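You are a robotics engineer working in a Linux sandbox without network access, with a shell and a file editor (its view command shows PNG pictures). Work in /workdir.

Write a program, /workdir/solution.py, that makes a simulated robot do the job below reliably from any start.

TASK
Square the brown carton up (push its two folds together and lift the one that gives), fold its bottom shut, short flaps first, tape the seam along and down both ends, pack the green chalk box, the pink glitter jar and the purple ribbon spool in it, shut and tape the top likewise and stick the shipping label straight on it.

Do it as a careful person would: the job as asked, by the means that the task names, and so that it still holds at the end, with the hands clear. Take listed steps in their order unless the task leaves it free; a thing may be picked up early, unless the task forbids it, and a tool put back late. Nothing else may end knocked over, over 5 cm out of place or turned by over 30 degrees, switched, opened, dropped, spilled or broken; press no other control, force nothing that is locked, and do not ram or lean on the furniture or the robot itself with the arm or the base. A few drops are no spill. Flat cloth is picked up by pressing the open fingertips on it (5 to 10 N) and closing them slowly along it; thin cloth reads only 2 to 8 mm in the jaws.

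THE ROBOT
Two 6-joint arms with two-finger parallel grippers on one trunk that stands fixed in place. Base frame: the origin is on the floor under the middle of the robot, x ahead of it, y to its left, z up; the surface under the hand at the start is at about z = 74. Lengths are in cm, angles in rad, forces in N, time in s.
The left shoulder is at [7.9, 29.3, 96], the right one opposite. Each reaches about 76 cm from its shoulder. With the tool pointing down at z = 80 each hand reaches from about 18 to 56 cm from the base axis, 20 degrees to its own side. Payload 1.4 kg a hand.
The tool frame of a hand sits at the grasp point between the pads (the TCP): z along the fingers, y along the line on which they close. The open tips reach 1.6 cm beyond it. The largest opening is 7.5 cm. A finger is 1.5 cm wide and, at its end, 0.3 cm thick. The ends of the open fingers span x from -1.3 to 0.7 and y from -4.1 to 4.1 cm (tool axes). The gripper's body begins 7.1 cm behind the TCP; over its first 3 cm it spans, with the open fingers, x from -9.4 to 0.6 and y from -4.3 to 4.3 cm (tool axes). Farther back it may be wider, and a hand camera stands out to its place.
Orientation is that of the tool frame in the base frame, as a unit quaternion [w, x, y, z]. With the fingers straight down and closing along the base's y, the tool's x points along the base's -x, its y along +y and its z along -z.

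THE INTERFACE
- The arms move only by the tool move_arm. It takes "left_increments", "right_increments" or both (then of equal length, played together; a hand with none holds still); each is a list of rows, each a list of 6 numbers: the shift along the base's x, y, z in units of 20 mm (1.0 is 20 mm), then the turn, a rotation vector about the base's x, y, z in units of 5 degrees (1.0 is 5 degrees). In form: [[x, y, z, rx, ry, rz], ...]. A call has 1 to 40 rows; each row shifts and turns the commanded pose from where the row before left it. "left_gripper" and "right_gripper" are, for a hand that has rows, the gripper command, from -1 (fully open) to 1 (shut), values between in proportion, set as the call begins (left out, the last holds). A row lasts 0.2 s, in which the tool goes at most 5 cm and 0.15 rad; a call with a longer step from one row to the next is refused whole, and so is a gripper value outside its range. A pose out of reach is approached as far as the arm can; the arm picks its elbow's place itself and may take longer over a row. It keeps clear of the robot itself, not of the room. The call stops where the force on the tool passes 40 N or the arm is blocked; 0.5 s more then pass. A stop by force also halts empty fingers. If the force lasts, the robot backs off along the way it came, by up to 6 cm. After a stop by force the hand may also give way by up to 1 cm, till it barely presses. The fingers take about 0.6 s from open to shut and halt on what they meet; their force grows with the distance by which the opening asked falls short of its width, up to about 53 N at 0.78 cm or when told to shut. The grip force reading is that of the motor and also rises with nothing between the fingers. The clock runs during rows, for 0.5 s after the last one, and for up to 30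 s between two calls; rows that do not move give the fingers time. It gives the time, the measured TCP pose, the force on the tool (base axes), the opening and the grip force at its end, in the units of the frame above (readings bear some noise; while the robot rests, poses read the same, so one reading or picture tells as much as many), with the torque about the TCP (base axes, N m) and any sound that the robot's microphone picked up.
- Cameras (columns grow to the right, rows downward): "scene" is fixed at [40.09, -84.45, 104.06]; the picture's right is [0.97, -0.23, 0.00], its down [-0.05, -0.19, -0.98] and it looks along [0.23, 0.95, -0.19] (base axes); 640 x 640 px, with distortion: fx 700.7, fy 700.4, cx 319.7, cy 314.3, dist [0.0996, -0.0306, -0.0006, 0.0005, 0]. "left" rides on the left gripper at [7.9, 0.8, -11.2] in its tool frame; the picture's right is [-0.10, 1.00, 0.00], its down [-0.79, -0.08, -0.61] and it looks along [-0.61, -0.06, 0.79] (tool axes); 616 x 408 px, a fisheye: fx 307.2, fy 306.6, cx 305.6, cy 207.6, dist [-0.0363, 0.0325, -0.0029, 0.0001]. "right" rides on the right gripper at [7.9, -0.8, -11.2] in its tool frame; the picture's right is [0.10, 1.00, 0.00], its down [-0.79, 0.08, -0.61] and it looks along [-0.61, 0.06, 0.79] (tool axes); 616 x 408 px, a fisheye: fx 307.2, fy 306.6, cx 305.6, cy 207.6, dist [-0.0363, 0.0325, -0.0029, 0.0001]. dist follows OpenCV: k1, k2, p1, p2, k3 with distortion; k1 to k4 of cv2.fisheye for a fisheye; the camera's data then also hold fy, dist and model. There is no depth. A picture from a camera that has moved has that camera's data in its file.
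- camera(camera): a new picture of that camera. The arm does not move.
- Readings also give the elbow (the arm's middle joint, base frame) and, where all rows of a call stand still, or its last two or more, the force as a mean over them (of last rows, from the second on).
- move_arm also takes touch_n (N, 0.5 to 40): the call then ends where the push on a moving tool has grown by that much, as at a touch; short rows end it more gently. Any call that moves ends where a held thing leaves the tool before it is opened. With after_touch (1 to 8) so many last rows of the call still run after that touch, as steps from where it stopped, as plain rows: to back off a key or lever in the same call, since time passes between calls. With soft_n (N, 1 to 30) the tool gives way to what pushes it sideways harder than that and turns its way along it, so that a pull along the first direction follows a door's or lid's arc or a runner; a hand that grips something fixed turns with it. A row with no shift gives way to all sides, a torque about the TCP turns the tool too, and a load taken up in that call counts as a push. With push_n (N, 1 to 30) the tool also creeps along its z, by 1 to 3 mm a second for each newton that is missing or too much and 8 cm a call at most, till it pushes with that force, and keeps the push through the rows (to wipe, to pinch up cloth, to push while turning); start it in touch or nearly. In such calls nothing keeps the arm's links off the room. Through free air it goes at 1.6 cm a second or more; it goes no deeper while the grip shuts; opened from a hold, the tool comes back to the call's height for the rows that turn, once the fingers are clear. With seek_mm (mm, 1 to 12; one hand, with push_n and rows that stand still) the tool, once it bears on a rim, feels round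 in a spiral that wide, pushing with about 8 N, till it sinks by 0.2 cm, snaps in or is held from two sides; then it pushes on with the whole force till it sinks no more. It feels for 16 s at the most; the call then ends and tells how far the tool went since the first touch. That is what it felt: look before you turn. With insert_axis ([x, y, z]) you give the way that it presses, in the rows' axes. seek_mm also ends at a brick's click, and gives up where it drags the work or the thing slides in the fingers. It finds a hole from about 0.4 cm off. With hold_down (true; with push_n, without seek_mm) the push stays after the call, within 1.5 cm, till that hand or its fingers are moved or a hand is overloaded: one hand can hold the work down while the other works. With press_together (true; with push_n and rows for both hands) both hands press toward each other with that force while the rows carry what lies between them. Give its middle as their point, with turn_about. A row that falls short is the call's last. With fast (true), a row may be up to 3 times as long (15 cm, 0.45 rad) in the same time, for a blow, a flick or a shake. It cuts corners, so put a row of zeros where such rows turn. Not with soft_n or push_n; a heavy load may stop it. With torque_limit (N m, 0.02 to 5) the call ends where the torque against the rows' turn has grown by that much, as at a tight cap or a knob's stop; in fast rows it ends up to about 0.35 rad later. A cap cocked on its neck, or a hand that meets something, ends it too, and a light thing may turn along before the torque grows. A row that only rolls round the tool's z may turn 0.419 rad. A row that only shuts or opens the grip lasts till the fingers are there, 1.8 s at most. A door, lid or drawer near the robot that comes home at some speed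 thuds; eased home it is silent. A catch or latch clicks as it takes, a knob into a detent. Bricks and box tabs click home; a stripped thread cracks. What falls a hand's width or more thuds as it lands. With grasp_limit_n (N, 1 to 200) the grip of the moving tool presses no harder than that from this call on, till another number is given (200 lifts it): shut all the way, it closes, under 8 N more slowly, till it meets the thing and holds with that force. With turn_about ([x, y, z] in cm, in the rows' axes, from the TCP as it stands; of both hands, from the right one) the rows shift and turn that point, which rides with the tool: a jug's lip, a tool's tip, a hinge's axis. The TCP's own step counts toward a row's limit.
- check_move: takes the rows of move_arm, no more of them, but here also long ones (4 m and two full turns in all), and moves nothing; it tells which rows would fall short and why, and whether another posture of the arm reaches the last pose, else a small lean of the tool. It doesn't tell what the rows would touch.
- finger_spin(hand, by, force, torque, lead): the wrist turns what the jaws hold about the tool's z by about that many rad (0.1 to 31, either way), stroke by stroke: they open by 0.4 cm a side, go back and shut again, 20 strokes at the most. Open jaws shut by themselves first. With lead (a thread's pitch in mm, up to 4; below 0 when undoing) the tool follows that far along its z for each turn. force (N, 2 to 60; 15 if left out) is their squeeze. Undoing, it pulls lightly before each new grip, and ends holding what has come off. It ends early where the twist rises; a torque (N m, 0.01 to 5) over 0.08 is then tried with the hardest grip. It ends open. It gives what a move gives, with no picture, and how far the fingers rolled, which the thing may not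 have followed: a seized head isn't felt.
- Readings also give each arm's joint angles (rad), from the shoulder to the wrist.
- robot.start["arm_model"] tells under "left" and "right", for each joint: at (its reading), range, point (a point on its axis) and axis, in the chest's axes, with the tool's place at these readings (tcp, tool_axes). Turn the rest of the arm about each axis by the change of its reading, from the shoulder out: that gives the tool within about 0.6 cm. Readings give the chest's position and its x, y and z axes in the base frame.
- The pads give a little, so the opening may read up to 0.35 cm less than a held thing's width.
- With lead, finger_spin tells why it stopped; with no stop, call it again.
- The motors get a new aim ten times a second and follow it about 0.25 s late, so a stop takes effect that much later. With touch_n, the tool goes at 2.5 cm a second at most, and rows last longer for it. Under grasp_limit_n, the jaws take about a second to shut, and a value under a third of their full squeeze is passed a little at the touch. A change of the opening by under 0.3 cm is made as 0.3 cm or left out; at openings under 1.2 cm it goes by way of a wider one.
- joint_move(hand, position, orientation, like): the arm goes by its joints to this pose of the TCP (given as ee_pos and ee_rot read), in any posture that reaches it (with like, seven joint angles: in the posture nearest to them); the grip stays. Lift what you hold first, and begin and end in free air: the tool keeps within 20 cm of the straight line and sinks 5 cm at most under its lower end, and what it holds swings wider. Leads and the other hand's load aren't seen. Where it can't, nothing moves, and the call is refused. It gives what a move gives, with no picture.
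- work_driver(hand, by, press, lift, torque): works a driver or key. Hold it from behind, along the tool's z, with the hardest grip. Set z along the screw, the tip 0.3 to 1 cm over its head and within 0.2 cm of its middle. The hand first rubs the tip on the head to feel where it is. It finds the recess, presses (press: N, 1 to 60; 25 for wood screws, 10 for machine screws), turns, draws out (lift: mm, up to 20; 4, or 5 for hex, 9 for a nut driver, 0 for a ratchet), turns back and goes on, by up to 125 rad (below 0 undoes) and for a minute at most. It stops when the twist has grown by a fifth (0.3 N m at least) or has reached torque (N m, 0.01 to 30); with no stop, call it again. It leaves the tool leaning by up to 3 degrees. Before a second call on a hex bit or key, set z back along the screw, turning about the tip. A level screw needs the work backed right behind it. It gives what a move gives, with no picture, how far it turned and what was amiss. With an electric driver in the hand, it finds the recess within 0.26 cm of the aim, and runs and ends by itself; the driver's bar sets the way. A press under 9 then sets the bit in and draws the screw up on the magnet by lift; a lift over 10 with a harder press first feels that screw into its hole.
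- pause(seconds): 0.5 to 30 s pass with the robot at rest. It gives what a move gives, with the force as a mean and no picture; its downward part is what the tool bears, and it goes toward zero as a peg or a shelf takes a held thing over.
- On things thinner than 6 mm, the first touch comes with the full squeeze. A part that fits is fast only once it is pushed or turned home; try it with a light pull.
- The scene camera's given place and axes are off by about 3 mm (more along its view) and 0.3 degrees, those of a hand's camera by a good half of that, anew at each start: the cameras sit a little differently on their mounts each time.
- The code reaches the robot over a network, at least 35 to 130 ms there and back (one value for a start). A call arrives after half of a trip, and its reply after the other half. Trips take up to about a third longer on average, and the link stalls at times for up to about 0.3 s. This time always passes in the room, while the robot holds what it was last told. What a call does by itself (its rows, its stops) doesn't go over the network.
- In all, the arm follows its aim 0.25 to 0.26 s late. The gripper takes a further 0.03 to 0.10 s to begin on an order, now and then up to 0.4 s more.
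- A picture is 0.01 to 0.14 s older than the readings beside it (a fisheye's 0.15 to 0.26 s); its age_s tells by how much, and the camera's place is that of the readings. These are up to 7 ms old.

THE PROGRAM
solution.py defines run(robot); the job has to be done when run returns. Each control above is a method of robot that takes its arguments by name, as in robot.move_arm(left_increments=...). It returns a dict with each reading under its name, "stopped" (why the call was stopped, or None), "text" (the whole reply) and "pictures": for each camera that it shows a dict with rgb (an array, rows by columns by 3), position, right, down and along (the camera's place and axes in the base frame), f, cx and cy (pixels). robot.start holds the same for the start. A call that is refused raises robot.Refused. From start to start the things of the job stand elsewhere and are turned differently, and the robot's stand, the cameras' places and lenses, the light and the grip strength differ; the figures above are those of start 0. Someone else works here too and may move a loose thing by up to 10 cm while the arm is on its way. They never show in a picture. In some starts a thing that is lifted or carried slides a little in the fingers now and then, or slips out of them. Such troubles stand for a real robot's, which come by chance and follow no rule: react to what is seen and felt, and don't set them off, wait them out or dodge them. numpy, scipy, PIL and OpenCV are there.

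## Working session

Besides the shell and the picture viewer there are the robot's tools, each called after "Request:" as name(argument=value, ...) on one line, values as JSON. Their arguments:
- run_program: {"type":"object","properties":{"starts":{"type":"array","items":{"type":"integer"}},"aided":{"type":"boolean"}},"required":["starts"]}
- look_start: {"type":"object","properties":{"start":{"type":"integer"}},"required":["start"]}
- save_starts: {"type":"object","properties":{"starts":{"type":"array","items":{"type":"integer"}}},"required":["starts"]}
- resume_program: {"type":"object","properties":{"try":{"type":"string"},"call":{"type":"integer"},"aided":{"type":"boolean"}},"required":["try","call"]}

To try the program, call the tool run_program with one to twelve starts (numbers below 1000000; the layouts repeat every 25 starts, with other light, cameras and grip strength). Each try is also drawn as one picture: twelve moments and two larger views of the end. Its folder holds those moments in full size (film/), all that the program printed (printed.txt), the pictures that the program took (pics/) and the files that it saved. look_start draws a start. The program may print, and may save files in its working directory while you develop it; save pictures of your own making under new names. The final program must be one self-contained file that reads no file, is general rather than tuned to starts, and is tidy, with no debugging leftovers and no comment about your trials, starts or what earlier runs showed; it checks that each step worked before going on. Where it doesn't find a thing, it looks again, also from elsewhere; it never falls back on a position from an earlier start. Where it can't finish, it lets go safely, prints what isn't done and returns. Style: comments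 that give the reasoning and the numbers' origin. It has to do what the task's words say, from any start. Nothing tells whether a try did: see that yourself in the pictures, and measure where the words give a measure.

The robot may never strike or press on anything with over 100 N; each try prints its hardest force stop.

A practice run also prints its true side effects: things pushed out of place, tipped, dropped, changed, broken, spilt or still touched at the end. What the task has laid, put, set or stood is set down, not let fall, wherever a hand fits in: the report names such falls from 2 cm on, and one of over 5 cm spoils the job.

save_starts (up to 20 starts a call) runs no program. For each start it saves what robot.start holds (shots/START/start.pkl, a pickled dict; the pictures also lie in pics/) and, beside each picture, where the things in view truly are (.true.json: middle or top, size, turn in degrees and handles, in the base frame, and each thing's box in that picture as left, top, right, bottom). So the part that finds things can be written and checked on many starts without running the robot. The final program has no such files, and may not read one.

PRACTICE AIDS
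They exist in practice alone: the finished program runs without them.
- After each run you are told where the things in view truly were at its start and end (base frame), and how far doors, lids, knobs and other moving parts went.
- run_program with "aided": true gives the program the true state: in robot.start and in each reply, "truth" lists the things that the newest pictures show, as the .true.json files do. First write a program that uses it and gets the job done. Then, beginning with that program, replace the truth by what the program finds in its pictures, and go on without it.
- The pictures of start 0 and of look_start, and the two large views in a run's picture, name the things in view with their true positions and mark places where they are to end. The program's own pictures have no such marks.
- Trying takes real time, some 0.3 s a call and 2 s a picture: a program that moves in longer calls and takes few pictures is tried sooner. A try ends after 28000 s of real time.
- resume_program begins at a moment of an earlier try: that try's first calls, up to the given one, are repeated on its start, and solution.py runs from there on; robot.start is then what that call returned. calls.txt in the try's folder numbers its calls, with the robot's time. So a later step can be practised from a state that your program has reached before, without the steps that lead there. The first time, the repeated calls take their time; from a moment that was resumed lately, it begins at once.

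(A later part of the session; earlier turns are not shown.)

```bash
cd /workdir; cat src/00_head.py src/10_arm.py src/15_room.py
```

```text
"""Square, tape, pack, seal and label a shipping carton with two soft arms.

The arms' readings are some degrees off and their force readings are mostly friction. So both
arms are first calibrated on the flat carton's outline; from then on a push is made by
commanding the give that it takes, and a touch is told by how far the tool lags. Every thing
is found by fitting its shape to the pictures, and looked at again after each move.

Lengths are in cm and forces in N. Joint angles are in rad, all other angles in degrees.
The steps of the job are listed in STEPS, at the end.
"""
from contextlib import suppress
from copy import copy
from itertools import islice, product

import cv2
import numpy as np
from scipy.ndimage import gaussian_filter, map_coordinates, maximum_filter, uniform_filter
from scipy.optimize import least_squares, minimize
from scipy.spatial.distance import cdist
from scipy.spatial.transform import Rotation

TABLE = 74.0  # height of the work top, cm
SIDES = {"left": 1, "right": -1}  # the sign of y on each arm's side
OTHER = {"left": "right", "right": "left"}


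class Trouble(Exception):
    """A step did not work."""


class NoWay(Trouble):
    """An arm cannot get to a pose from where it is."""


class Halted(Trouble):
    """The robot ended a move early: it met something, or lost what it held."""


# ---------------------------------------------------------------- geometry

def vec(*values):
    return np.array(values, float)


X, Y, Z = np.eye(3)
NO_PUSH = np.zeros(3)
DOWN = np.diag([-1.0, 1.0, -1.0])  # fingers down, closing along the base's y


def unit(v):
    v = np.asarray(v, float)
    return v / np.linalg.norm(v)


def exp(v):
    """Rotation matrix of a rotation vector (rad)."""
    return cv2.Rodrigues(np.asarray(v, float).copy())[0]


def log(R):
    return Rotation.from_matrix(R).as_rotvec()


def rot(axis, degrees):
    return exp(unit(axis) * np.radians(degrees))


def sind(degrees):
    return np.sin(np.radians(degrees))


def cosd(degrees):
    return np.cos(np.radians(degrees))


def heading(v):
    return np.degrees(np.arctan2(v[1], v[0]))


def wrap(degrees, period=360.0):
    return (degrees + period / 2) % period - period / 2


def axes(z, x=None, y=None):
    """Tool orientation with the fingers along z, and x (or y) as near as can be to the one given."""
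    z = unit(z)
    if x is not None:
        x = unit(x - z * (x @ z))
        return np.column_stack([x, np.cross(z, x), z])
    y = unit(y - z * (y @ z))
    return np.column_stack([np.cross(y, z), y, z])


class Pose:
    """A frame: origin p and axes R (columns). a @ b chains frames; a(points) maps points."""

    def __init__(self, p=(0, 0, 0), R=np.eye(3)):
        self.p, self.R = np.array(p, float), np.array(R, float)

    def __matmul__(self, other):
        return Pose(self(other.p), self.R @ other.R)

    def __call__(self, points):
        return np.asarray(points, float) @ self.R.T + self.p

    def __add__(self, shift):
        return Pose(self.p + shift, self.R)

    def inv(self):
        return Pose(-self.R.T @ self.p, self.R.T)

    def turned(self, R, about):
        return Pose(about + R @ (self.p - about), R @ self.R)

    def toward(self, other, t):
        return Pose(self.p + t * (other.p - self.p), exp(t * log(other.R @ self.R.T)) @ self.R)


TIP = vec(-0.1, 0, 1.6)  # middle of the shut fingertips in the tool frame


def tip_at(point, R, tip=TIP):
    """The tool pose that has its fingertips (or another point of it) at point."""
    return Pose(point - R @ tip, R)


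def aslant(bearing, lean):
    """Tool axes with the fingers down and the camera's side toward bearing; the hand leans that
    way by lean degrees."""
    out = rot(Z, bearing) @ X
    return axes(-out * sind(lean) - Z * cosd(lean), x=out)


def flat(x, y, yaw, z=TABLE):
    return Pose((x, y, z), rot(Z, yaw))


def numbers_of(pose):
    """x, y and heading of a level frame."""
    return vec(*pose.p[:2], heading(pose.R[:, 0]))


def alike(a, b, cm, degrees):
    return np.linalg.norm(a.p - b.p) < cm and np.degrees(np.linalg.norm(log(a.R @ b.R.T))) < degrees


# ---------------------------------------------------------------- the arms
# Link lengths and joint ranges are those of robot.start["arm_model"], reduced to
# the six joints that move: turret, shoulder, elbow, wrist pitch, wrist swing, roll.

UPPER, FORE, FORE_BEND = 26.4, np.hypot(24.5, 6.0), np.arctan2(6.0, 24.5)
WRIST, HAND, HAND_SIDE = 7.4, 16.63, 4.4
LOW = vec(-2.583, -1.536, 0.035, -1.536, 0.035, -2.059)
HIGH = vec(3.019, 2.059, 3.054, 1.536, 3.107, 2.059)
AHEAD = np.array([[0, 0, 1.0], [0, 1, 0], [-1, 0, 0]])  # the tool with a straight wrist
# The servos act as springs (N m/rad: force reading against lag) with dry friction
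# (N m: lag at rest times stiffness). Both are fed forward.
STIFFNESS = vec(80, 80, 80, 10, 10, 10)
FRICTION = vec(0.33, 1.05, 0.8, 0.105, 0.095, 0.07)
# Beyond the encoders the links bend (rad per N m) and have a little play (rad).
BENDING = np.radians([0.1, 0.11, 0.06, 0.45, 0.45, 0.45])
PLAY = np.radians([0.16, 0.04, 0.04, 0.03, 0.07, 0.0])
CAMERA = vec(7.9, 0, -11.2)  # about where a hand's camera sits in the tool frame


def inverse(side, pose):
    """Joint angles for a tool pose, and how far (rad) they are from any limit (< 0: no reach)."""
    g, R = SIDES[side], pose.R
    w = pose.p - HAND * R[:, 2] - HAND_SIDE * R[:, 0] - (6, 30 * g, 96)
    turret = np.arctan2(w[1], w[0])
    c, s = np.cos(turret), np.sin(turret)
    M = np.array([[c, s, 0], [-s, c, 0], [0, 0, 1]]) @ R @ AHEAD.T
    swing, roll = np.arcsin(np.clip(M[1, 0], -1, 1)), np.arctan2(-M[1, 2], M[1, 1])
    pitch = (np.arctan2(-M[2, 0], M[0, 0]) + np.pi / 2) % (2 * np.pi) - np.pi / 2
    r, h = np.hypot(w[0], w[1]) - 2 - WRIST * np.cos(pitch), w[2] + WRIST * np.sin(pitch)
    span = np.hypot(r, h)
    bend = np.arccos(np.clip((span ** 2 - UPPER ** 2 - FORE ** 2) / (2 * UPPER * FORE), -1, 1))
    shoulder = np.arctan2(r, h) - np.arctan2(FORE * np.sin(bend), UPPER + FORE * np.cos(bend))
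    elbow = bend + FORE_BEND
    q = vec(-g * turret, shoulder, elbow, pitch + np.pi / 2 - shoulder - elbow,
            np.pi / 2 + g * swing, -g * roll)
    return q, min((q - LOW).min(), (HIGH - q).min(), (UPPER + FORE - span) / 10)


def chain(side, q):
    """The tool pose, and a point on each joint's axis and its direction."""
    g = SIDES[side]
    out, across = vec(np.cos(q[0]), -g * np.sin(q[0]), 0), vec(g * np.sin(q[0]), np.cos(q[0]), 0)
    base = vec(6, 30 * g, 96)
    shoulder = base + 2 * out
    elbow = shoulder + UPPER * (np.sin(q[1]) * out + np.cos(q[1]) * Z)
    lean = q[1] + q[2] - FORE_BEND
    wrist = elbow + FORE * (np.sin(lean) * out + np.cos(lean) * Z)
    lean = q[1] + q[2] + q[3]
    ahead = np.sin(lean) * out + np.cos(lean) * Z
    up = np.cross(ahead, across)
    hub = wrist + WRIST * ahead
    z = np.sin(q[4]) * ahead - g * np.cos(q[4]) * across
    y0 = np.cross(up, z)
    x, y = -np.cos(q[5]) * up - g * np.sin(q[5]) * y0, np.cos(q[5]) * y0 - g * np.sin(q[5]) * up
    pose = Pose(hub + HAND * z + HAND_SIDE * x, np.column_stack([x, y, z]))
    return (pose, np.array([base, shoulder, elbow, wrist, hub, hub]),
            np.array([-g * Z, across, across, across, g * up, -g * z]))


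def forward(side, q):
    return chain(side, q)[0]


def torques(side, q, force, point):
    """Joint torques (N m) of a force (N, base axes) at a point of the tool (tool frame)."""
    pose, points, directions = chain(side, q)
    return (np.cross(pose(point) - points, force) * directions).sum(1) / 100


def own_weight(side, q):
    """Joint torques of the arm's own weight; rough masses, as they only scale BENDING."""
    pose, points, directions = chain(side, q)
    places = [points[1:3].mean(0), points[2:4].mean(0), points[3:5].mean(0), points[4],
              points[4] + 7 * pose.R[:, 2]]
    total = np.zeros(6)
    for carried_by, mass, place in zip((2, 3, 4, 4, 6), (1.4, 1.0, 0.45, 0.35, 0.75), places):
        moment = (np.cross(place - points, -9.81 * mass * Z) * directions).sum(1) / 100
        total[:carried_by] += moment[:carried_by]
    return total


class Arm:
    """One arm: what it is told, where it is meant to be, and how its readings err."""

    def __init__(self, side):
        self.side = side
        self.error = np.zeros(15)  # joint zeros (rad), hand mount (cm, rad), arm's foot (cm)
        self.told, self.sure = None, True  # the robot's commanded pose, and whether it is known for certain
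        self.aim = None  # where the tool is truly meant to be
        self.outlook = None  # the last aim that was only for a picture, and may be given up
        self.read = None  # joint readings at the last reply
        self.way = np.zeros(6)  # way in which each joint last went, -1 to 1
        self.trim = np.zeros(6)  # what settling has added to the joint commands
        self.weight, self.weight_at = 0.0, np.zeros(3)  # N, and its place in the tool frame
        self.holds = None  # the name of what the hand carries, and the grip on it
        self.held = np.zeros((0, 4))  # balls (tool frame) round that
        self.push, self.push_at = np.zeros(3), TIP  # force that the tool is to exert

    def empty(self):
        self.holds, self.held, self.weight, self.push_at = None, np.zeros((0, 4)), 0.0, TIP

    def load(self, q, push):
        return (torques(self.side, q, -self.weight * Z, self.weight_at)
                - torques(self.side, q, push, self.push_at))

    def flex(self, q, push):
        return BENDING * (own_weight(self.side, q) + self.load(q, push)) - PLAY * self.way

    def true_pose(self, q, flex, error=None):
        e = self.error if error is None else error
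        return forward(self.side, q + e[:6] + flex) @ Pose(e[6:9], exp(e[9:12])) + e[12:]

    def where(self):
        return self.true_pose(self.read, self.flex(self.read, self.push))

    def joints(self, pose, push=None):
        """The readings at which the tool is truly at pose, and their margin to the limits."""
        e = self.error
        q, margin = inverse(self.side, (pose + -e[12:]) @ Pose(e[6:9], exp(e[9:12])).inv())
        reach = margin if q[2] < FORE_BEND + 0.6 else 1.0
        q = q - e[:6] - self.flex(q, self.push if push is None else push)
        return q, min(reach, (q - LOW).min(), (HIGH - q).min())

    def command(self, q, push):
        """Joint commands that hold the readings q against friction and load."""
        return q + self.trim + (FRICTION * self.way - self.load(q, push)) / STIFFNESS


class Rig:
    """Moves both arms in true coordinates."""

    def __init__(self, robot):
        self.robot = robot
        self.arms = {side: Arm(side) for side in SIDES}
        self.things = {}  # name -> where each thing was last seen or put
        self.homes = {}  # name -> where a tool was first taken from
        self.room = {}  # name -> the block that it takes up
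        self.greys = {}  # camera -> the table's colour in its last picture
        self.scene_error = Pose()  # where the fixed camera is, from where it is said to be
        self.doubted = None  # the place that the fixed camera last said the carton had left
        self.sounds = ""  # all that the microphone has picked up
        self.take(robot.start)
        for side, arm in self.arms.items():
            arm.told, arm.aim = self.reading(side), arm.where()

    def reading(self, side):
        w, x, y, z = self.reply[side + "_ee_rot"]
        return Pose(self.reply[side + "_ee_pos"], Rotation.from_quat([x, y, z, w]).as_matrix())

    def take(self, reply):
        self.reply = reply
        self.sounds += " ".join(str(text) for name, text in reply.items() if "hear" in name)
        for side, arm in self.arms.items():
            arm.read = inverse(side, self.reading(side))[0]

    def where(self, side):
        return self.arms[side].where()

    def aim(self, side):
        return self.arms[side].aim

    def gap(self, side):
        return self.reply[side + "_finger_gap"]

    def margin(self, side, pose):
        return self.arms[side].joints(pose)[1]

    def play(self, paths, gaps=None, pushes=None, rest=0, **options):
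        """Runs paths (side -> a pose for each row). gaps: jaw openings, cm. pushes: forces that
        the tools are to exert by the last row."""
        count = max(len(path) for path in paths.values())
        told = {}
        for side, path in paths.items():
            arm = self.arms[side]
            first, last = arm.push, np.asarray((pushes or {}).get(side, arm.push), float)
            before, told[side] = arm.joints(arm.aim)[0], []
            for k in range(count + rest):
                push = first + (last - first) * min(1, (k + 1) / count)
                q, margin = arm.joints(path[min(k, len(path) - 1)], push)
                arm.sure &= margin > 0
                arm.way = np.clip(arm.way + (q - before) / 0.002, -1, 1)
                before = q
                told[side].append(forward(side, np.clip(arm.command(q, push), LOW + 0.015, HIGH - 0.015)))
            arm.aim, arm.push = path[-1], last
        self.send(told, gaps, **options)

    def send(self, told, gaps=None, **options):
        rows = {side: [] for side in told}
        for poses in zip(*told.values()):
            steps = {}
            for side, pose in zip(told, poses):
                arm = self.arms[side]
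                steps[side] = np.r_[pose.p - arm.told.p, log(pose.R @ arm.told.R.T)]
                arm.told = pose
            # A row may go 5 cm and 0.15 rad at most; longer ones are split.
            parts = max(int(max(np.linalg.norm(s[:3]) / 4.9, np.linalg.norm(s[3:]) / 0.148)) + 1
                        for s in steps.values())
            for side, step in steps.items():
                rows[side] += [(np.r_[step[:3] / 2, np.degrees(step[3:]) / 5] / parts).tolist()] * parts
        for first in range(0, len(rows[side]), 40):
            call = dict(options)
            for side in told:
                call[side + "_increments"] = rows[side][first:first + 40]
                if gaps and gaps.get(side) is not None:
                    call[side + "_gripper"] = float(np.clip(1 - 2 * gaps[side] / 7.5, -1, 1))
            self.take(self.robot.move_arm(**call))
            why = self.reply["stopped"] or " ".join(
                str(text) for name, text in self.reply.items() if "out of reach" in name)
            if why:
                # The robot has moved its commanded pose back to the tool; after a stop, in both arms.
                for side in SIDES if self.reply["stopped"] else told:
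                    arm = self.arms[side]
                    arm.told, arm.trim, arm.way = self.reading(side), np.zeros(6), np.zeros(6)
                    arm.aim, arm.push, arm.sure = arm.where(), NO_PUSH, False
                raise Halted(why)

    def line(self, side, *poses, speed=2.0, spin=0.1, start=None):
        """Straight path through poses, at speed cm and spin rad a row."""
        path, a = [], start or self.aim(side)
        for b in poses:
            n = int(np.ceil(max(np.linalg.norm(b.p - a.p) / speed, np.linalg.norm(log(b.R @ a.R.T)) / spin, 1)))
            path += [a.toward(b, k / n) for k in range(1, n + 1)]
            a = b
        return path

    def swing(self, side, pose, speed=3.5, spin=0.13, start=None):
        """Path on which the joints turn evenly: it never leaves their ranges."""
        a, b = inverse(side, start or self.aim(side))[0], inverse(side, pose)[0]
        fine = [forward(side, a + (b - a) * t) for t in np.linspace(0, 1, 9)]
        n = 8 * max(max(np.linalg.norm(v.p - u.p) / speed, np.linalg.norm(log(v.R @ u.R.T)) / spin)
                    for u, v in zip(fine, fine[1:]))
        n = max(1, int(np.ceil(n)))
        return [forward(side, a + (b - a) * k / n) for k in range(1, n)] + [pose]

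    def go(self, side, *poses, speed=2.0, spin=0.1, gap=None, push=None, **options):
        self.play({side: self.line(side, *poses, speed=speed, spin=spin)}, {side: gap},
                         None if push is None else {side: push}, **options)

    def shift(self, side, by, **options):
        self.go(side, self.aim(side) + np.asarray(by, float), **options)

    def grip(self, side, gap, **options):
        """A row that does not move the arm at all lasts till the jaws are there."""
        self.send({side: [self.arms[side].told] * 3}, {side: gap}, **options)

    def lag(self, side, point=TIP):
        """How far a point of the tool is from where it is meant to be."""
        return self.where(side)(point) - self.aim(side)(point)

    def catch_up(self, side):
        """After a stop or at the end of its reach the robot changes its commanded pose and does not say
        to what. In free air that shows as a lag beyond what friction explains, and the record is made good."""
        arm = self.arms[side]
        meant, got = forward(side, arm.joints(arm.aim)[0]), self.reading(side)
        if not (alike(meant, got, 1.5, 5) if arm.sure else alike(meant, got, 0.5, 2.5)):
            note("  catch up", self.robot.n, side, arm.sure, got.p - meant.p, np.degrees(log(got.R @ meant.R.T)))  # DEV
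            arm.told = Pose(arm.told.p + got.p - meant.p, got.R @ meant.R.T @ arm.told.R)
            self.play({side: [arm.aim] * 3})
        arm.sure = True

    def settle(self, *sides, within=0.12, point=TIP, tries=3):
        """In free air: trims the joint commands till the tools are where they are meant to be."""
        for _ in range(tries):
            told = {}
            for side in sides:
                if np.linalg.norm(self.lag(side, point)) > within:
                    arm = self.arms[side]
                    q = arm.joints(arm.aim)[0]
                    miss = q - arm.read
                    way = np.where(np.abs(miss) > 0.0015, np.sign(miss), arm.way)
                    # A joint that must go on is told to go farther; one that must turn back
                    # has its friction fed the other way, and keeps half of what it overshot.
                    arm.trim += np.where(np.abs(miss) > 0.0015, np.where(way * arm.way > 0, 1.0, 0.3), 0) * miss
                    arm.way = way
                    told[side] = [forward(side, np.clip(arm.command(q, arm.push), LOW + 0.015, HIGH - 0.015))] * 2
            if not told:
                break
            self.send(told)

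    def look(self, name):
        """A picture, with a hand camera's place made good by the arm's calibration."""
        picture = self.robot.camera(camera=name)["pictures"][name]
        view = View(picture, self.arms.get(name), self.reading(name) if name in SIDES else None)
        if name not in SIDES:
            view.pose = view.pose @ self.scene_error
        for side, arm in self.arms.items():
            hand = placed(self.where(side), hand_balls(self.gap(side)))
            links, count = arm_balls(side, arm.read, np.zeros((0, 4))), len(FINGER_BALLS)
            view.hide([hand[:count], hand[count:2 * count], hand[2 * count:2 * count + 9]])
            view.hide([np.array([(6, 30 * SIDES[side], z, 5.5) for z in (90, 98)])])  # its turret
            if arm.holds and arm.holds[0] != "label":
                view.hide([placed(self.where(side), arm.held)])
            if side != name:
                view.hide([hand[2 * count:], links[:4], links[3:10], links[9:]])
        view.balance(self.greys.get(name))
        self.greys[name] = view.grey
        return view


# ---------------------------------------------------------------- keeping clear
# Arms are clouds of balls (x, y, z, radius), measured on pictures of one hand taken by the
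# other; everything else is a block: a pose and half sizes.

PALM_BALLS = np.array([(x, y, -7.4, 1.9) for x in (-0.8, -4.3, -7.8) for y in (-2.9, 0, 2.9)]
                      + [(-4.4, 0, z, 3.1) for z in (-10.5, -13.5, -16.5)]
                      + [(-7.5, 0, -10, 2.0), (1, 0, -12.5, 1), (3.5, 0, -12.5, 1), (6, 0, -12.5, 1),
                         (8.7, 0, -12.2, 2.0)])
FINGER_BALLS = np.array([(0.2, 0.1, 1.1, 0.5), (-0.8, 0.1, 1.1, 0.5), (-0.1, 0.3, -0.3, 0.85), (-1.5, 0.3, -0.3, 0.85),
                         (-0.4, 0.7, -2.2, 1.2), (-2.6, 0.7, -2.2, 1.2), (-0.6, 1.2, -5, 1.5), (-3, 1.2, -4.7, 1.5),
                         (-5.6, 1.2, -5.3, 1.5), (-8.1, 1.2, -6, 1.5)])
# The slab that carries both arms, with the margin that the robot keeps from it, their turrets and the table.
FIXED = {"stand": (Pose((2, 0, 86.5)), vec(12.7, 42, 3.5)), "table": (Pose((60, 0, TABLE - 20)), vec(40, 99, 20)),
         **{side + " turret": (Pose((7, 30 * g, 95)), vec(7, 7, 7)) for side, g in SIDES.items()}}


def hand_balls(gap):
    finger = FINGER_BALLS + (0, gap / 2, 0, 0)
    return np.vstack([finger, finger * (1, -1, 1, 1), PALM_BALLS])


def placed(pose, balls):
    return np.column_stack([pose(balls[:, :3]), balls[:, 3]])


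def arm_balls(side, q, hand):
    """The hand's balls (tool frame), placed, then 4 of the wrist, 6 of the forearm and 4 of the upper
    arm. These are fitted to where check_move says that the arms would meet."""
    pose, (_, shoulder, elbow, wrist, hub, _), directions = chain(side, q)
    motor, end = hub + 6 * SIDES[side] * directions[4], wrist + 2 * unit(np.cross(wrist - elbow, directions[2]))
    links = np.vstack([motor, np.linspace(hub, wrist, 3), np.linspace(end, elbow, 7)[1:],
                       np.linspace(elbow, shoulder, 6)[1:-1]])
    return np.vstack([placed(pose, hand), np.column_stack([links, [3.7, 3.8, 4.4, 5.2] + [3.8] * 10])])


def to_block(balls, pose, half):
    beyond = np.abs((balls[:, :3] - pose.p) @ pose.R) - half
    return (np.linalg.norm(np.maximum(beyond, 0), axis=1) + np.minimum(beyond.max(1), 0) - balls[:, 3]).min()


def to_balls(a, b):
    return (cdist(a[:, :3], b[:, :3]) - a[:, 3:] - b[:, 3]).min()


def from_trunk(balls):
    return min(to_block(balls, *block) for name, block in FIXED.items() if name != "table")


def clearances(rig, side, gap=None, ignore=()):
    """A function of the joint angles: the distances from that arm to the other and to each block."""
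    def balls(side, gap):
        return np.vstack([hand_balls(max(rig.gap(side), gap or 0)), rig.arms[side].held])

    other = OTHER[side]
    hand, there = balls(side, gap), arm_balls(other, inverse(other, rig.aim(other))[0], balls(other, 0))
    blocks = [block for name, block in {**FIXED, **rig.room}.items() if name not in ignore]
    if "other arm" in ignore:
        there = there[-1:]

    def distances(q):
        here = arm_balls(side, q, hand)
        # The wrist stays well ahead of the turret's axis and of the robot: else the posture flips.
        wrist = here[len(hand) + 1:len(hand) + 4, :2] - (6, 30 * SIDES[side])
        ahead = min((wrist @ (np.cos(q[0]), -SIDES[side] * np.sin(q[0]))).min() - 9, wrist[0, 0])
        arms = min(to_balls(here, there), to_balls(here[:len(hand)], here[-4:])) - 1
        return np.array([ahead, arms] + [to_block(here[:-4], *block) for block in blocks])

    return distances


def route(distances, first, last, raised, berth):
    """Joint angles to pass on a free way: straight, else over the top by way of the raised
    postures (one list for each end), else where two random trees meet."""
    # An end that is nearer to something than berth sets its own bound.
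    least = np.minimum(berth, np.minimum(distances(first), distances(last)) - 0.2)

    def free(a, b):
        parts = np.linspace(0, 1, int(np.abs(b - a).max() / 0.05) + 2)[1:]
        return all((distances(a + (b - a) * t) >= least).all() for t in np.r_[parts[::-4], parts])

    trees = [[[end]] + [[end, q] for q in ups if free(end, q)] for end, ups in zip((first, last), raised)]
    ways = sorted((a + b[::-1] for a in trees[0] for b in trees[1]), key=lambda way: np.abs(np.diff(way, axis=0)).sum())
    for way in ways:
        if all(free(a, b) for a, b in zip(way, way[1:])):
            return way[1:]
    random = np.random.default_rng(0)
    for k in range(2000):
        mine, others = trees[k % 2], trees[1 - k % 2]
        branch = mine[random.integers(len(mine))]
        q = branch[-1] + random.normal(0, (0.15, 0.2, 0.2, 0.25, 0.25, 0.25)) + 0.15 * (others[0][0] - branch[-1])
        q = np.clip(q, LOW + 0.12, HIGH - 0.12)
        if q[2] < FORE_BEND + 0.3 or not free(branch[-1], q):
            continue
        mine.append(branch + [q])
        near = min(others, key=lambda b: np.abs(b[-1] - q).max())
        if free(q, near[-1]):
            way = (mine[-1] + near[::-1])[::1 if k % 2 == 0 else -1]
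            kept, i = [], 0
            while i < len(way) - 1:
                i = next(j for j in range(len(way) - 1, i, -1) if j == i + 1 or free(way[i], way[j]))
                kept.append(way[i])
            return kept
    raise NoWay("found no free way for an arm")


def eased(rig, side, pose):
    """pose, leaning toward the shoulder as far as the wrist needs: high up it cannot point down."""
    across = np.cross(pose.p - (6, 30 * SIDES[side], 0), Z)
    leans = (pose.turned(rot(across, angle), pose.p) for angle in range(0, 60, 2))
    return next((lean for lean in leans if rig.margin(side, lean) > 0.08), pose)


def ease(rig, side, poses, gap=7.5, ignore=()):
    """How comfortably an arm takes all these poses: the least of its distance from things (cm)
    and its joints' margin (tenths of a rad)."""
    least = 10 * min(rig.margin(side, pose) for pose in poses)
    if least > 0:
        distances = clearances(rig, side, gap, ignore)
        least = min(least, *(distances(inverse(side, pose)[0]).min() for pose in poses))
    return least


def rise(rig, side, by, **options):
    rig.go(side, *[eased(rig, side, rig.aim(side) + h * Z) for h in np.linspace(0, by, int(by / 3) + 2)[1:]], **options)


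def travel(rig, side, pose, gap=None, rest=0, speed=3.2):
    """Takes one hand to pose through free air."""
    def raised(pose):
        q = inverse(side, pose)[0]
        ups = [inverse(side, pose + rise * Z) for rise in (4, 8, 14, 20)]
        return [up for up, margin in ups if margin > 0.1] + [q - (0, tilt, 0, 0, 0, 0) for tilt in (0.25, 0.5)]

    here, other = rig.aim(side), rig.arms[OTHER[side]]
    if other.aim is other.outlook and clearances(rig, side, gap)(inverse(side, pose)[0])[1] < 2:
        park(rig, other.side)
    rig.arms[side].trim = np.zeros(6)  # it held for the last posture only
    # 2 cm covers the lag of the soft arms. If the robot finds that too near to itself, a wider way is taken.
    for berth in (2.0, 4.0, 6.0):
        path = [here]
        for q in route(clearances(rig, side, gap), inverse(side, here)[0], inverse(side, pose)[0],
                       (raised(here), raised(pose)), berth):
            path += rig.swing(side, forward(side, q), speed=speed, start=path[-1])
        try:
            rig.play({side: path[1:]}, {side: gap}, rest=rest)
            return rig.catch_up(side)
        except Halted as why:
            if "would meet" not in str(why):
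                raise
            reached = np.argmin([np.abs(inverse(side, step)[0] - rig.arms[side].read).max() for step in path])
            rig.play({side: path[:max(1, reached)][::-1]})
    raise NoWay("an arm would meet the robot")


def back_off(rig):
    """Ends all pushing and takes the hands out of touch; what they carry stays held."""
    def stepped(side, pose):
        with suppress(Halted):
            if rig.margin(side, pose) > 0.03:
                rig.go(side, pose, speed=1)
                if np.linalg.norm(rig.lag(side)) < 2:
                    return True
                rig.go(side, rig.where(side))  # it is caught; pulling on would only wind the arm up
        return False

    for arm in rig.arms.values():
        arm.aim, arm.push, arm.trim = arm.where(), NO_PUSH, np.zeros(6)
    with suppress(Halted):
        rig.play({side: [rig.aim(side)] * 2 for side in SIDES})
    for side, arm in rig.arms.items():
        if not arm.holds and clearances(rig, side)(arm.read)[2:].min() < 1.5:
            with suppress(Halted):
                rig.grip(side, rig.gap(side) + 3, grasp_limit_n=200)
            stepped(side, arm.aim + -3 * arm.aim.R[:, 2])
    ways = {side: [way for way in product((-1, 0, 1), (-1, 0, 1), (0, 1)) if any(way)] for side in SIDES}
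    for _, side in product(range(7), SIDES):
        if clearances(rig, side)(rig.arms[side].read)[1:].min() < 1.5:
            # Straight up, unless another way leads farther off the robot itself.
            from_robot = clearances(rig, side, ignore=("table", *rig.room))
            steps = {way: eased(rig, side, rig.aim(side) + 3 * unit(way)) for way in ways[side]}
            way = max(steps, key=lambda way: min(3, from_robot(inverse(side, steps[way])[0])[1:].min()) + unit(way)[2])
            if not stepped(side, steps[way]):
                ways[side].remove(way)
```

```bash
cd /workdir; cat src/20_view.py src/28_look.py src/35_carton.py
```

```text
# ---------------------------------------------------------------- pictures

# Colours as (log R/G, log B/G) against the grey table, which takes out the light and the
# camera's cast, and the angle (degrees) by which a pixel's hue may differ. Read off pictures.
TINTS = {"card": (0.21, -0.31, 12), "orange": (0.42, -0.8, 12), "blue": (-0.47, 0.42, 20),
         "green": (-0.6, -0.27, 20), "slate": (-0.08, 0.12, 35)}


class View:
    """A picture and its camera: projection both ways, and where each colour is."""

    def __init__(self, picture, arm=None, reading=None):
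        self.rgb = np.asarray(picture["rgb"])[..., :3]
        self.focal = vec(picture["f"], picture.get("fy", picture["f"]))
        self.centre = vec(picture["cx"], picture["cy"])
        self.dist = np.array(picture.get("dist", np.zeros(5)), float)
        self.fisheye = picture.get("model") == "fisheye"
        self.pose = Pose(picture["position"], np.column_stack([picture[k] for k in ("right", "down", "along")]))
        self.arm = arm
        if arm is not None:
            self.mount = reading.inv() @ self.pose
            self.q, self.flex = arm.read, arm.flex(arm.read, arm.push)
            self.pose = self.placed(arm.error)
        self.hidden = np.zeros(self.rgb.shape[:2], np.uint8)
        self.tints = {}

    def placed(self, error):
        return self.arm.true_pose(self.q, self.flex, error) @ self.mount

    def project(self, points, pose=None):
        pose = pose or self.pose
        local, k = (np.atleast_2d(points) - pose.p) @ pose.R, self.dist
        if self.fisheye:
            r = np.hypot(local[:, 0], local[:, 1]) + 1e-9
            t = np.minimum(np.arctan2(r, local[:, 2]), 1.6)
            xy = local[:, :2] * (t * np.polyval([k[3], k[2], k[1], k[0], 1], t * t) / r)[:, None]
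        else:
            xy = np.clip(local[:, :2] / np.maximum(local[:, 2:], 1e-3), -1.2, 1.2)
            a, b = xy.T
            r2 = a * a + b * b
            xy = xy * np.polyval([k[4], k[1], k[0], 1], r2)[:, None] + np.column_stack(
                [2 * k[2] * a * b + k[3] * (r2 + 2 * a * a), k[2] * (r2 + 2 * b * b) + 2 * k[3] * a * b])
        return xy * self.focal + self.centre

    def sample(self, channel, points):
        """A channel's values where points appear; nil outside the picture."""
        return map_coordinates(channel, self.project(points).T[::-1], order=1)

    def hide(self, groups):
        """Marks what the arms cover. groups: lists of balls, each list a convex piece."""
        for balls in groups:
            rays = balls[:, :3] - self.pose.p
            far = np.linalg.norm(rays, axis=1)
            seen = (rays @ self.pose.R[:, 2] > 0.3 * far) & (far > balls[:, 3] + 1)
            if seen.any():
                radii = self.focal[0] * np.tan(np.arcsin(balls[seen, 3] / far[seen]).clip(0, 0.8))
                rims = self.project(balls[seen, :3])[:, None] + radii[:, None, None] * circle(1, 0, 12)[:, :2]
                cv2.fillConvexPoly(self.hidden, cv2.convexHull(rims.reshape(-1, 2).astype(np.int32)), 1)

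    def balance(self, last):
        """Measures colours against the table's, or against last where too little of it is in view."""
        rgb = gaussian_filter(self.rgb.astype(np.float32), (0.7, 0.7, 0)) + 3
        spots = table_grid(vec(35, -60), vec(65, 25), 1.0).reshape(-1, 3)
        seen = np.column_stack([self.sample(rgb[..., k] * (1 - self.hidden), spots) for k in range(3)])
        # Only spots that are bright and nearly grey count; how nearly, depends on whether the cast is known.
        cast, spread = (1, 1.35) if last is None else (last / last[1], 1.12)
        seen = seen[(seen.min(1) > 60) & (seen.max(1) < spread * (seen / cast).min(1))]
        self.grey = last
        if len(seen) > 300 or last is None:
            seen = seen if len(seen) else np.full((1, 3), 140.0)
            self.grey = np.median(seen[seen[:, 1] > 0.7 * np.percentile(seen[:, 1], 80)], 0)  # shadows left out
        rgb /= self.grey
        self.light, self.chroma = rgb[..., 1], np.log(rgb[..., ::2] / rgb[..., 1:2])

    def tint(self, name):
        """For each pixel: 1 where it has that colour, -1 where it has another, 0 where one cannot tell."""
        if name not in self.tints:
            strength = np.linalg.norm(self.chroma, axis=2)
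            if name == "white":  # 1.5 times as bright as the table and more; the closing fills in print
                score = 6 * (cv2.morphologyEx(self.light, cv2.MORPH_CLOSE, np.ones((5, 5))) - 1.25 - strength)
            elif name == "table":
                score = np.minimum(25 * (0.09 - strength), 6 * np.minimum(self.light - 0.45, 1.3 - self.light))
            else:
                *colour, spread = TINTS[name]
                basis = np.array([colour, (-colour[1], colour[0])])
                along, across = (self.chroma @ basis.T / np.dot(colour, colour)).transpose(2, 0, 1)
                off = np.degrees(np.abs(np.arctan2(across, along)))
                score = np.minimum(4 * along - (3 if name == "orange" else 2), 3 * (1 - off / spread))
                if name == "slate":
                    score = np.minimum(score, 8 * (0.7 - self.light))
            black = (self.light < 0.5) & (strength < 0.09) | (self.light < 0.1)  # grippers, print, the lens's rim
            self.tints[name] = np.where(black | (self.hidden > 0), 0, np.clip(score, -1, 1)).astype(np.float32)
        return self.tints[name]

    def edges(self, channel, points, outward, along, reach, least):
        """For points on a model's edges: the pixel within reach px where channel drops most
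        on the way out, the edge's normal in the picture, and whether the drop is over least."""
        pixels = self.project(points)
        tangent = self.project(points + 0.1 * along) - pixels
        normal = tangent[:, ::-1] * (1, -1) / (np.linalg.norm(tangent, axis=1)[:, None] + 1e-9)
        normal *= np.sign(((self.project(points + 0.1 * outward) - pixels) * normal).sum(1))[:, None]
        t = np.arange(-reach - 2, reach + 2.01, 0.5)
        track = pixels[:, None] + normal[:, None] * t[None, :, None]
        values = map_coordinates(channel, [track[..., 1], track[..., 0]], order=1, cval=np.nan)
        drop = np.nan_to_num(values[:, :-4] - values[:, 4:])
        i, rows = np.clip(drop.argmax(1), 1, drop.shape[1] - 2), np.arange(len(points))
        a, b, c = drop[rows, i - 1], drop[rows, i], drop[rows, i + 1]
        offset = t[i + 2] + 0.5 * np.clip((a - c) / (2 * (a - 2 * b + c) - 1e-9), -1, 1)
        return pixels + normal * offset[:, None], normal, b > least

    def brown(self):
        """Red less blue: high on card, about nil on the grey table and on the card's dark edges."""
        rgb = self.rgb.astype(np.float32)
        return gaussian_filter(rgb[..., 0] - rgb[..., 2], 0.7)


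def sample_edges(segments, spacing=0.7):
    """(start, end, outward) segments as points with their outward and along directions."""
    points, outward, along = [], [], []
    for a, b, out in segments:
        a, b = np.asarray(a, float), np.asarray(b, float)
        for t in np.linspace(0, 1, int(np.linalg.norm(b - a) / spacing) + 2):
            points.append(a + t * (b - a))
            outward.append(out)
            along.append(unit(b - a))
    return np.array(points), np.array(outward, float), np.array(along)


def table_grid(low, high, step, z=TABLE):
    """Points on a level, as an array by x and y."""
    x, y = np.meshgrid(np.arange(low[0], high[0], step), np.arange(low[1], high[1], step), indexing="ij")
    return np.stack([x, y, np.full_like(x, z)], axis=2)


def circle(radius, z, count=24):
    turn = np.linspace(0, 360, count, endpoint=False)
    return np.column_stack([radius * cosd(turn), radius * sind(turn), np.full(count, z)])


# ---------------------------------------------------------------- looking for things

PARK = {side: Pose((27, 52 * g, 99), rot(Y, -20) @ DOWN) for side, g in SIDES.items()}
# Till the table has been seen, the arms stay 10 cm above it and short of its far side.
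UNKNOWN = {"unseen": (Pose((60, 0, TABLE)), vec(40, 99, 8)), "far side": (Pose((83, 0, TABLE)), vec(20, 99, 28))}
GAZE = unit((-0.34, 0, 0.94))  # a line of sight (tool axes) that passes clear over the fingers


def vantages(rig, side, target, distances, tilts, through=()):
    """Joint angles, line of sight and tool pose of the ways in which a hand's camera can look at
    target from those distances and angles to the vertical, unhindered but by the blocks in through."""
    blocks = [block for name, block in rig.room.items() if name not in through]
    clear, found = clearances(rig, side), []
    for distance, tilt, bearing in product(distances, tilts, range(0, 360, 30)):
        ray = rot(Z, bearing) @ vec(sind(tilt), 0, -cosd(tilt))
        sight = np.array([(*target - back * ray, 1.0) for back in np.arange(3, distance, 1.5)])
        if all(to_block(sight, *block) > 0 for block in blocks):
            for roll in range(0, 360, 30):
                pose = tip_at(target - distance * ray, rot(ray, roll) @ axes(ray, x=X) @ axes(GAZE, x=X).T, CAMERA)
                q, margin = inverse(side, pose)
                if margin > 0.17 and clear(q).min() > 2:
                    found.append((q, ray, pose))
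    return found


def look_from(rig, side, pose):
    travel(rig, side, pose, rest=2)
    rig.arms[side].outlook = rig.aim(side)
    return rig.look(side)


def outlooks(rig, side, target, distances=(24, 32, 42), tilts=(10, 30, 50), through=()):
    """Pictures of target, one after the other, each from the handiest place not yet tried."""
    options = vantages(rig, side, target, distances, tilts, through)
    while options:
        _, ray, pose = min(options, key=lambda option: np.abs(option[0] - rig.arms[side].read).sum())
        options = [option for option in options if option[1] @ ray < cosd(25)]
        with suppress(NoWay):
            yield look_from(rig, side, pose)


def block_at(name, pose):
    return pose @ BLOCKS[name][0], BLOCKS[name][1]


def plain(name, pose):
    """Round things have no heading."""
    return pose if name in SHAPES else Pose(pose.p)


def parts_of(name):
    return (name, "label") if name == "feeder" else (name,)


def put(rig, name, pose):
    rig.things[name] = pose = plain(name, pose)
    rig.room.update({part: block_at(part, pose) for part in parts_of(name)})


def recognise(rig, views, name, area=EVERYWHERE):
    """Notes a thing's place if the views show it. A true fit agrees in 60 to 80 % of the pixels
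    or of the rim (print and glare take the rest), a chance one in under 35 %. A doubtful find
    from afar is looked at from near by."""
    taken = [block for other, block in rig.room.items() if other not in (name, *UNKNOWN)]
    pose, quality = search(views, name, area, taken)
    note("  sees", name, pose and numbers_of(pose), quality, len(views))  # DEV
    if quality <= 0.4:
        doubtful = area is EVERYWHERE and quality > 0.25
        return doubtful and look_near(rig, name, "left" if pose.p[1] > -15 else "right", pose)
    if name in ("flat carton", "chalk box") and name in rig.things and pose.R[:, 0] @ rig.things[name].R[:, 0] < 0:
        pose = pose @ Pose(R=rot(Z, 180))  # their outlines look the same from both ends
    put(rig, name, pose)
    return True


def look_near(rig, name, side, pose):
    middle, views = pose(CLUES[name][1] if name in CLUES else 2 * Z), []
    for view in islice(outlooks(rig, side, middle, through=(*parts_of(name), *UNKNOWN)), 4):
        views.append(view)
        if len(views) > 1 and recognise(rig, views, name, (middle[:2] - 16, middle[:2] + 16)):
            return True
    return False


def find(rig, name, side):
    """Looks for a thing round its last place, then all over the table."""
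    if name not in rig.things or not look_near(rig, name, side, rig.things[name]):
        views = []
        for side, g in SIDES.items():
            park(rig, OTHER[side])
            for x, y in product((40, 60), (5, 30, 55)):
                views += islice(outlooks(rig, side, vec(x, g * y - 15, TABLE + 3), through=UNKNOWN), 1)
        if not recognise(rig, views, name):
            raise Trouble(f"the {name} is not to be found")
    return rig.things[name]


def park(rig, side):
    if not alike(rig.aim(side), PARK[side], 3, 10):
        travel(rig, side, PARK[side])


def spotted(rig, side, name):
    """A thing's exact place, if the hand's camera shows it about where it is on record."""
    before, view = rig.things[name], rig.look(side)
    if name in SHAPES:
        now, quality = refine([view], name, [before])
    else:
        now, quality = search([view], name, (before.p[:2] - 5, before.p[:2] + 5))
    note("  hover", rig.robot.n, name, now and numbers_of(before.inv() @ now), quality); showerr(rig, name, now)  # DEV
    if quality < 0.35 or not alike(now, before, 1.5, 8):
        return None
    # The flatter the line of sight, the less it tells of a small thing's distance.
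    ray = unit(before.p - view.pose.p) * (1, 1, 0) * (name in ITEMS)
    return now + (before.p - now.p) @ ray * ray


def close_in(rig, side, name, choose, gap, hover=6.0):
    """Takes the open fingers down round a thing, in the grip (in its frame) that choose(its pose)
    gives, and returns that grip. Someone may move it meanwhile, so the hand looks from above and once
    more when it is down; it does without that only if a search has just found the thing unmoved."""
    def tool(up):
        return eased(rig, side, rig.things[name] @ grip + up * Z)

    unmoved = False
    for _ in range(6):
        grip = choose(rig.things[name])
        travel(rig, side, tool(hover), gap=gap, rest=2)
        now = spotted(rig, side, name)
        if now or unmoved:
            put(rig, name, now or rig.things[name])
            rig.go(side, tool(2.5))
            rig.settle(side)
            rig.go(side, tool(0), speed=0.6, rest=2)
            if rig.lag(side)[2] < 0.7 and (spotted(rig, side, name) or unmoved):
                return grip
            rise(rig, side, hover, speed=1.2)
        before = rig.things[name]
        unmoved = alike(find(rig, name, side), before, 1.5, 6)
    raise Trouble(f"the {name} does not stay in its place")


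# ---------------------------------------------------------------- the squared carton
# Its place is a frame on the table under its middle: x along the seams and toward the left
# arm, y toward the robot. Its working end faces up, or, while it lies, the robot.

HALF = vec(10.35, 7.33, 5.28)  # half of the shut carton's outer size
FLAP = 7.0
CREASE = 5.1  # from the middle to the long flaps' creases; the short ones' are 0.4 nearer
OPEN_HALF = CREASE + FLAP


class Carton:
    def __init__(self, place):
        self.place, self.lying, self.shear = place, True, 0.0
        self.flaps = np.zeros(4)  # at the working end: left, right, near, far; 0 is open, 90 shut
        self.taped, self.sealed = False, False  # whether that end is taped, and whether the other is
        self.labelled = False
        self.was = None  # the carton as it was before a move that has not been checked yet

    def expect(self, **state):
        """Notes what the move that now begins should make of it."""
        self.was = copy(self)
        vars(self).update(state)

    def middle(self):
        return self.place + Z * (HALF[1] * cosd(self.shear) if self.lying else HALF[2] if self.sealed else OPEN_HALF)

    def lid(self):
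        """The frame level with the creases of the upper long flaps."""
        return self.middle() + CREASE * Z

    def top(self):
        """The frame on the upper face of the shut flaps."""
        return self.middle() + HALF[2] * Z

    def parts(self):
        body = self.middle() @ Pose(R=rot(X, -90 * self.lying))
        along, across, sheets = 10.3 * X, 7.3 * vec(sind(self.shear), cosd(self.shear), 0), []
        for out, side, crease, angle in zip((along, -along, across, -across), (across, across, along, along),
                                            (4.7, 4.7, CREASE, CREASE), self.flaps):
            sheets.append([out + g * side + z * Z for g in (1, -1) for z in (CREASE, -CREASE)])
            for end, angle in ((1, angle), (-1, 90 * self.sealed)):
                flap = FLAP * (end * Z * cosd(angle) - unit(out) * sind(angle))
                sheets.append([out + g * (side - 0.65 * unit(side)) + end * crease * Z + t * flap
                               for g in (1, -1) for t in (0, 1)])
        return [(body(sheet), "card") for sheet in sheets]

    def block(self):
        corners = self.place.inv()(np.vstack([sheet for sheet, _ in self.parts()]))
        return self.place @ Pose((corners.max(0) + corners.min(0)) / 2), np.ptp(corners, axis=0) / 2

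    def fitted(self, views):
        """A copy with place, shear and flaps corrected to the outline in the views, and how well it fits."""
        def model(x, y, yaw, shear):
            most = 3 if self.sealed or self.taped else 15  # it springs back to within 10 degrees; tape holds it square
            seen.place, seen.shear = flat(x, y, yaw), np.clip(shear, -most, most)
            return seen.parts()

        def with_flap(k, angle):
            seen.flaps[k] = angle
            # A flap that is seen against card only keeps the angle it is meant to have.
            return sum(patch.evidence(seen.parts()) for patch in patches) - 6 * abs(angle - self.flaps[k])

        seen, patches = copy(self), patches_of(views, self.middle().p, 25)
        seen.flaps, seen.was = self.flaps.copy(), None
        (x, y, yaw), before = numbers_of(self.place), self.place
        numbers, _ = fit(patches, model, [(x, y, yaw, self.shear)], vec(3, 3, 10, 8))
        for _ in range(2):
            # On a long way the fit may lose its heading, and the carton may leave the patches.
            if not alike(flat(*numbers[:3]), before, 3, 15):
                before = seen.place = flat(*numbers[:3])
                patches = patches_of(views, seen.middle().p, 25)
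                guesses = [(*numbers[:2], yaw + turn, self.shear) for turn in range(-60, 61, 30)]
                numbers, _ = fit(patches, model, guesses, vec(3, 3, 10, 8))
        if not self.lying:
            numbers[2] = 100 + wrap(numbers[2] - 100, 180)  # standing, it looks the same from both sides
        model(*numbers)
        # The short flaps stay shut under a creased long one, and all of them under the tape.
        for k in range(4 if self.taped else 2 * (self.flaps[2:].max() > 20), 4):
            seen.flaps[k] = max(range(-20, 101, 5), key=lambda angle: with_flap(k, angle))
        numbers, quality = fit(patches, model, [numbers], vec(0.7, 0.7, 3, 3))
        model(*numbers)
        return seen, quality


def see_carton(rig, carton):
    """Measures the carton from the fixed camera and from each free hand; returns the pictures.
    Its last move may have failed, so it is also tried as it was before."""
    rig.room["carton"] = carton.block()
    hands = [outlooks(rig, side, carton.middle().p, (37, 45), (35, 55), ["carton"])
             for side in SIDES if not rig.arms[side].holds]
    views = []
    for _ in range(3):
        views = [view for hand in hands for view in islice(hand, 1)] + [rig.look("scene")] + views[:len(hands)]
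        for view in views if "gun" in rig.room else ():  # its roll has the card's hue
            view.hide([placed(rig.things["gun"], GUN_BALLS)])
        seen, quality = max((guess.fitted(views) for guess in (carton, carton.was) if guess),
                            key=lambda found: found[1])
        compare(rig, seen, quality, views)  # DEV
        # A true fit agrees in 80 % of the pixels or more. A false one needs all the shear
        # that it may have, or lies on the floor, which is as brown as the card.
        if quality > 0.75 and abs(seen.shear) < 14 and on_table(rig, seen.place.p[None]) > 0:
            vars(carton).update(vars(seen))
            rig.room["carton"] = carton.block()
            return views
    raise Trouble("the carton does not look as it should")


def confirm_place(rig, place, middle, parts_at, gain):
    """With the hands about to touch the carton: makes sure that nobody has moved it meanwhile, which would
    show as a gain in agreement at another place. An alarm that a closer look has disproved is not repeated."""
    patches = patches_of([rig.look("scene")], middle, 25)
    if patches and not (rig.doubted and alike(rig.doubted, place, 1.5, 5)):
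        numbers, quality = fit(patches, lambda *numbers: parts_at(flat(*numbers)), [numbers_of(place)], vec(3, 3, 10))
        note("  confirm", numbers - numbers_of(place), quality, agreement(patches, parts_at(place)))  # DEV
        if quality > agreement(patches, parts_at(place)) + gain and not alike(flat(*numbers), place, 2, 7):
            rig.doubted = place
            raise Trouble("the carton has been moved")


def confirm(rig, carton):
    parts = posed(carton.place.inv(), carton.parts())
    confirm_place(rig, carton.place, carton.middle().p, lambda place: posed(place, parts), 0.16)
```

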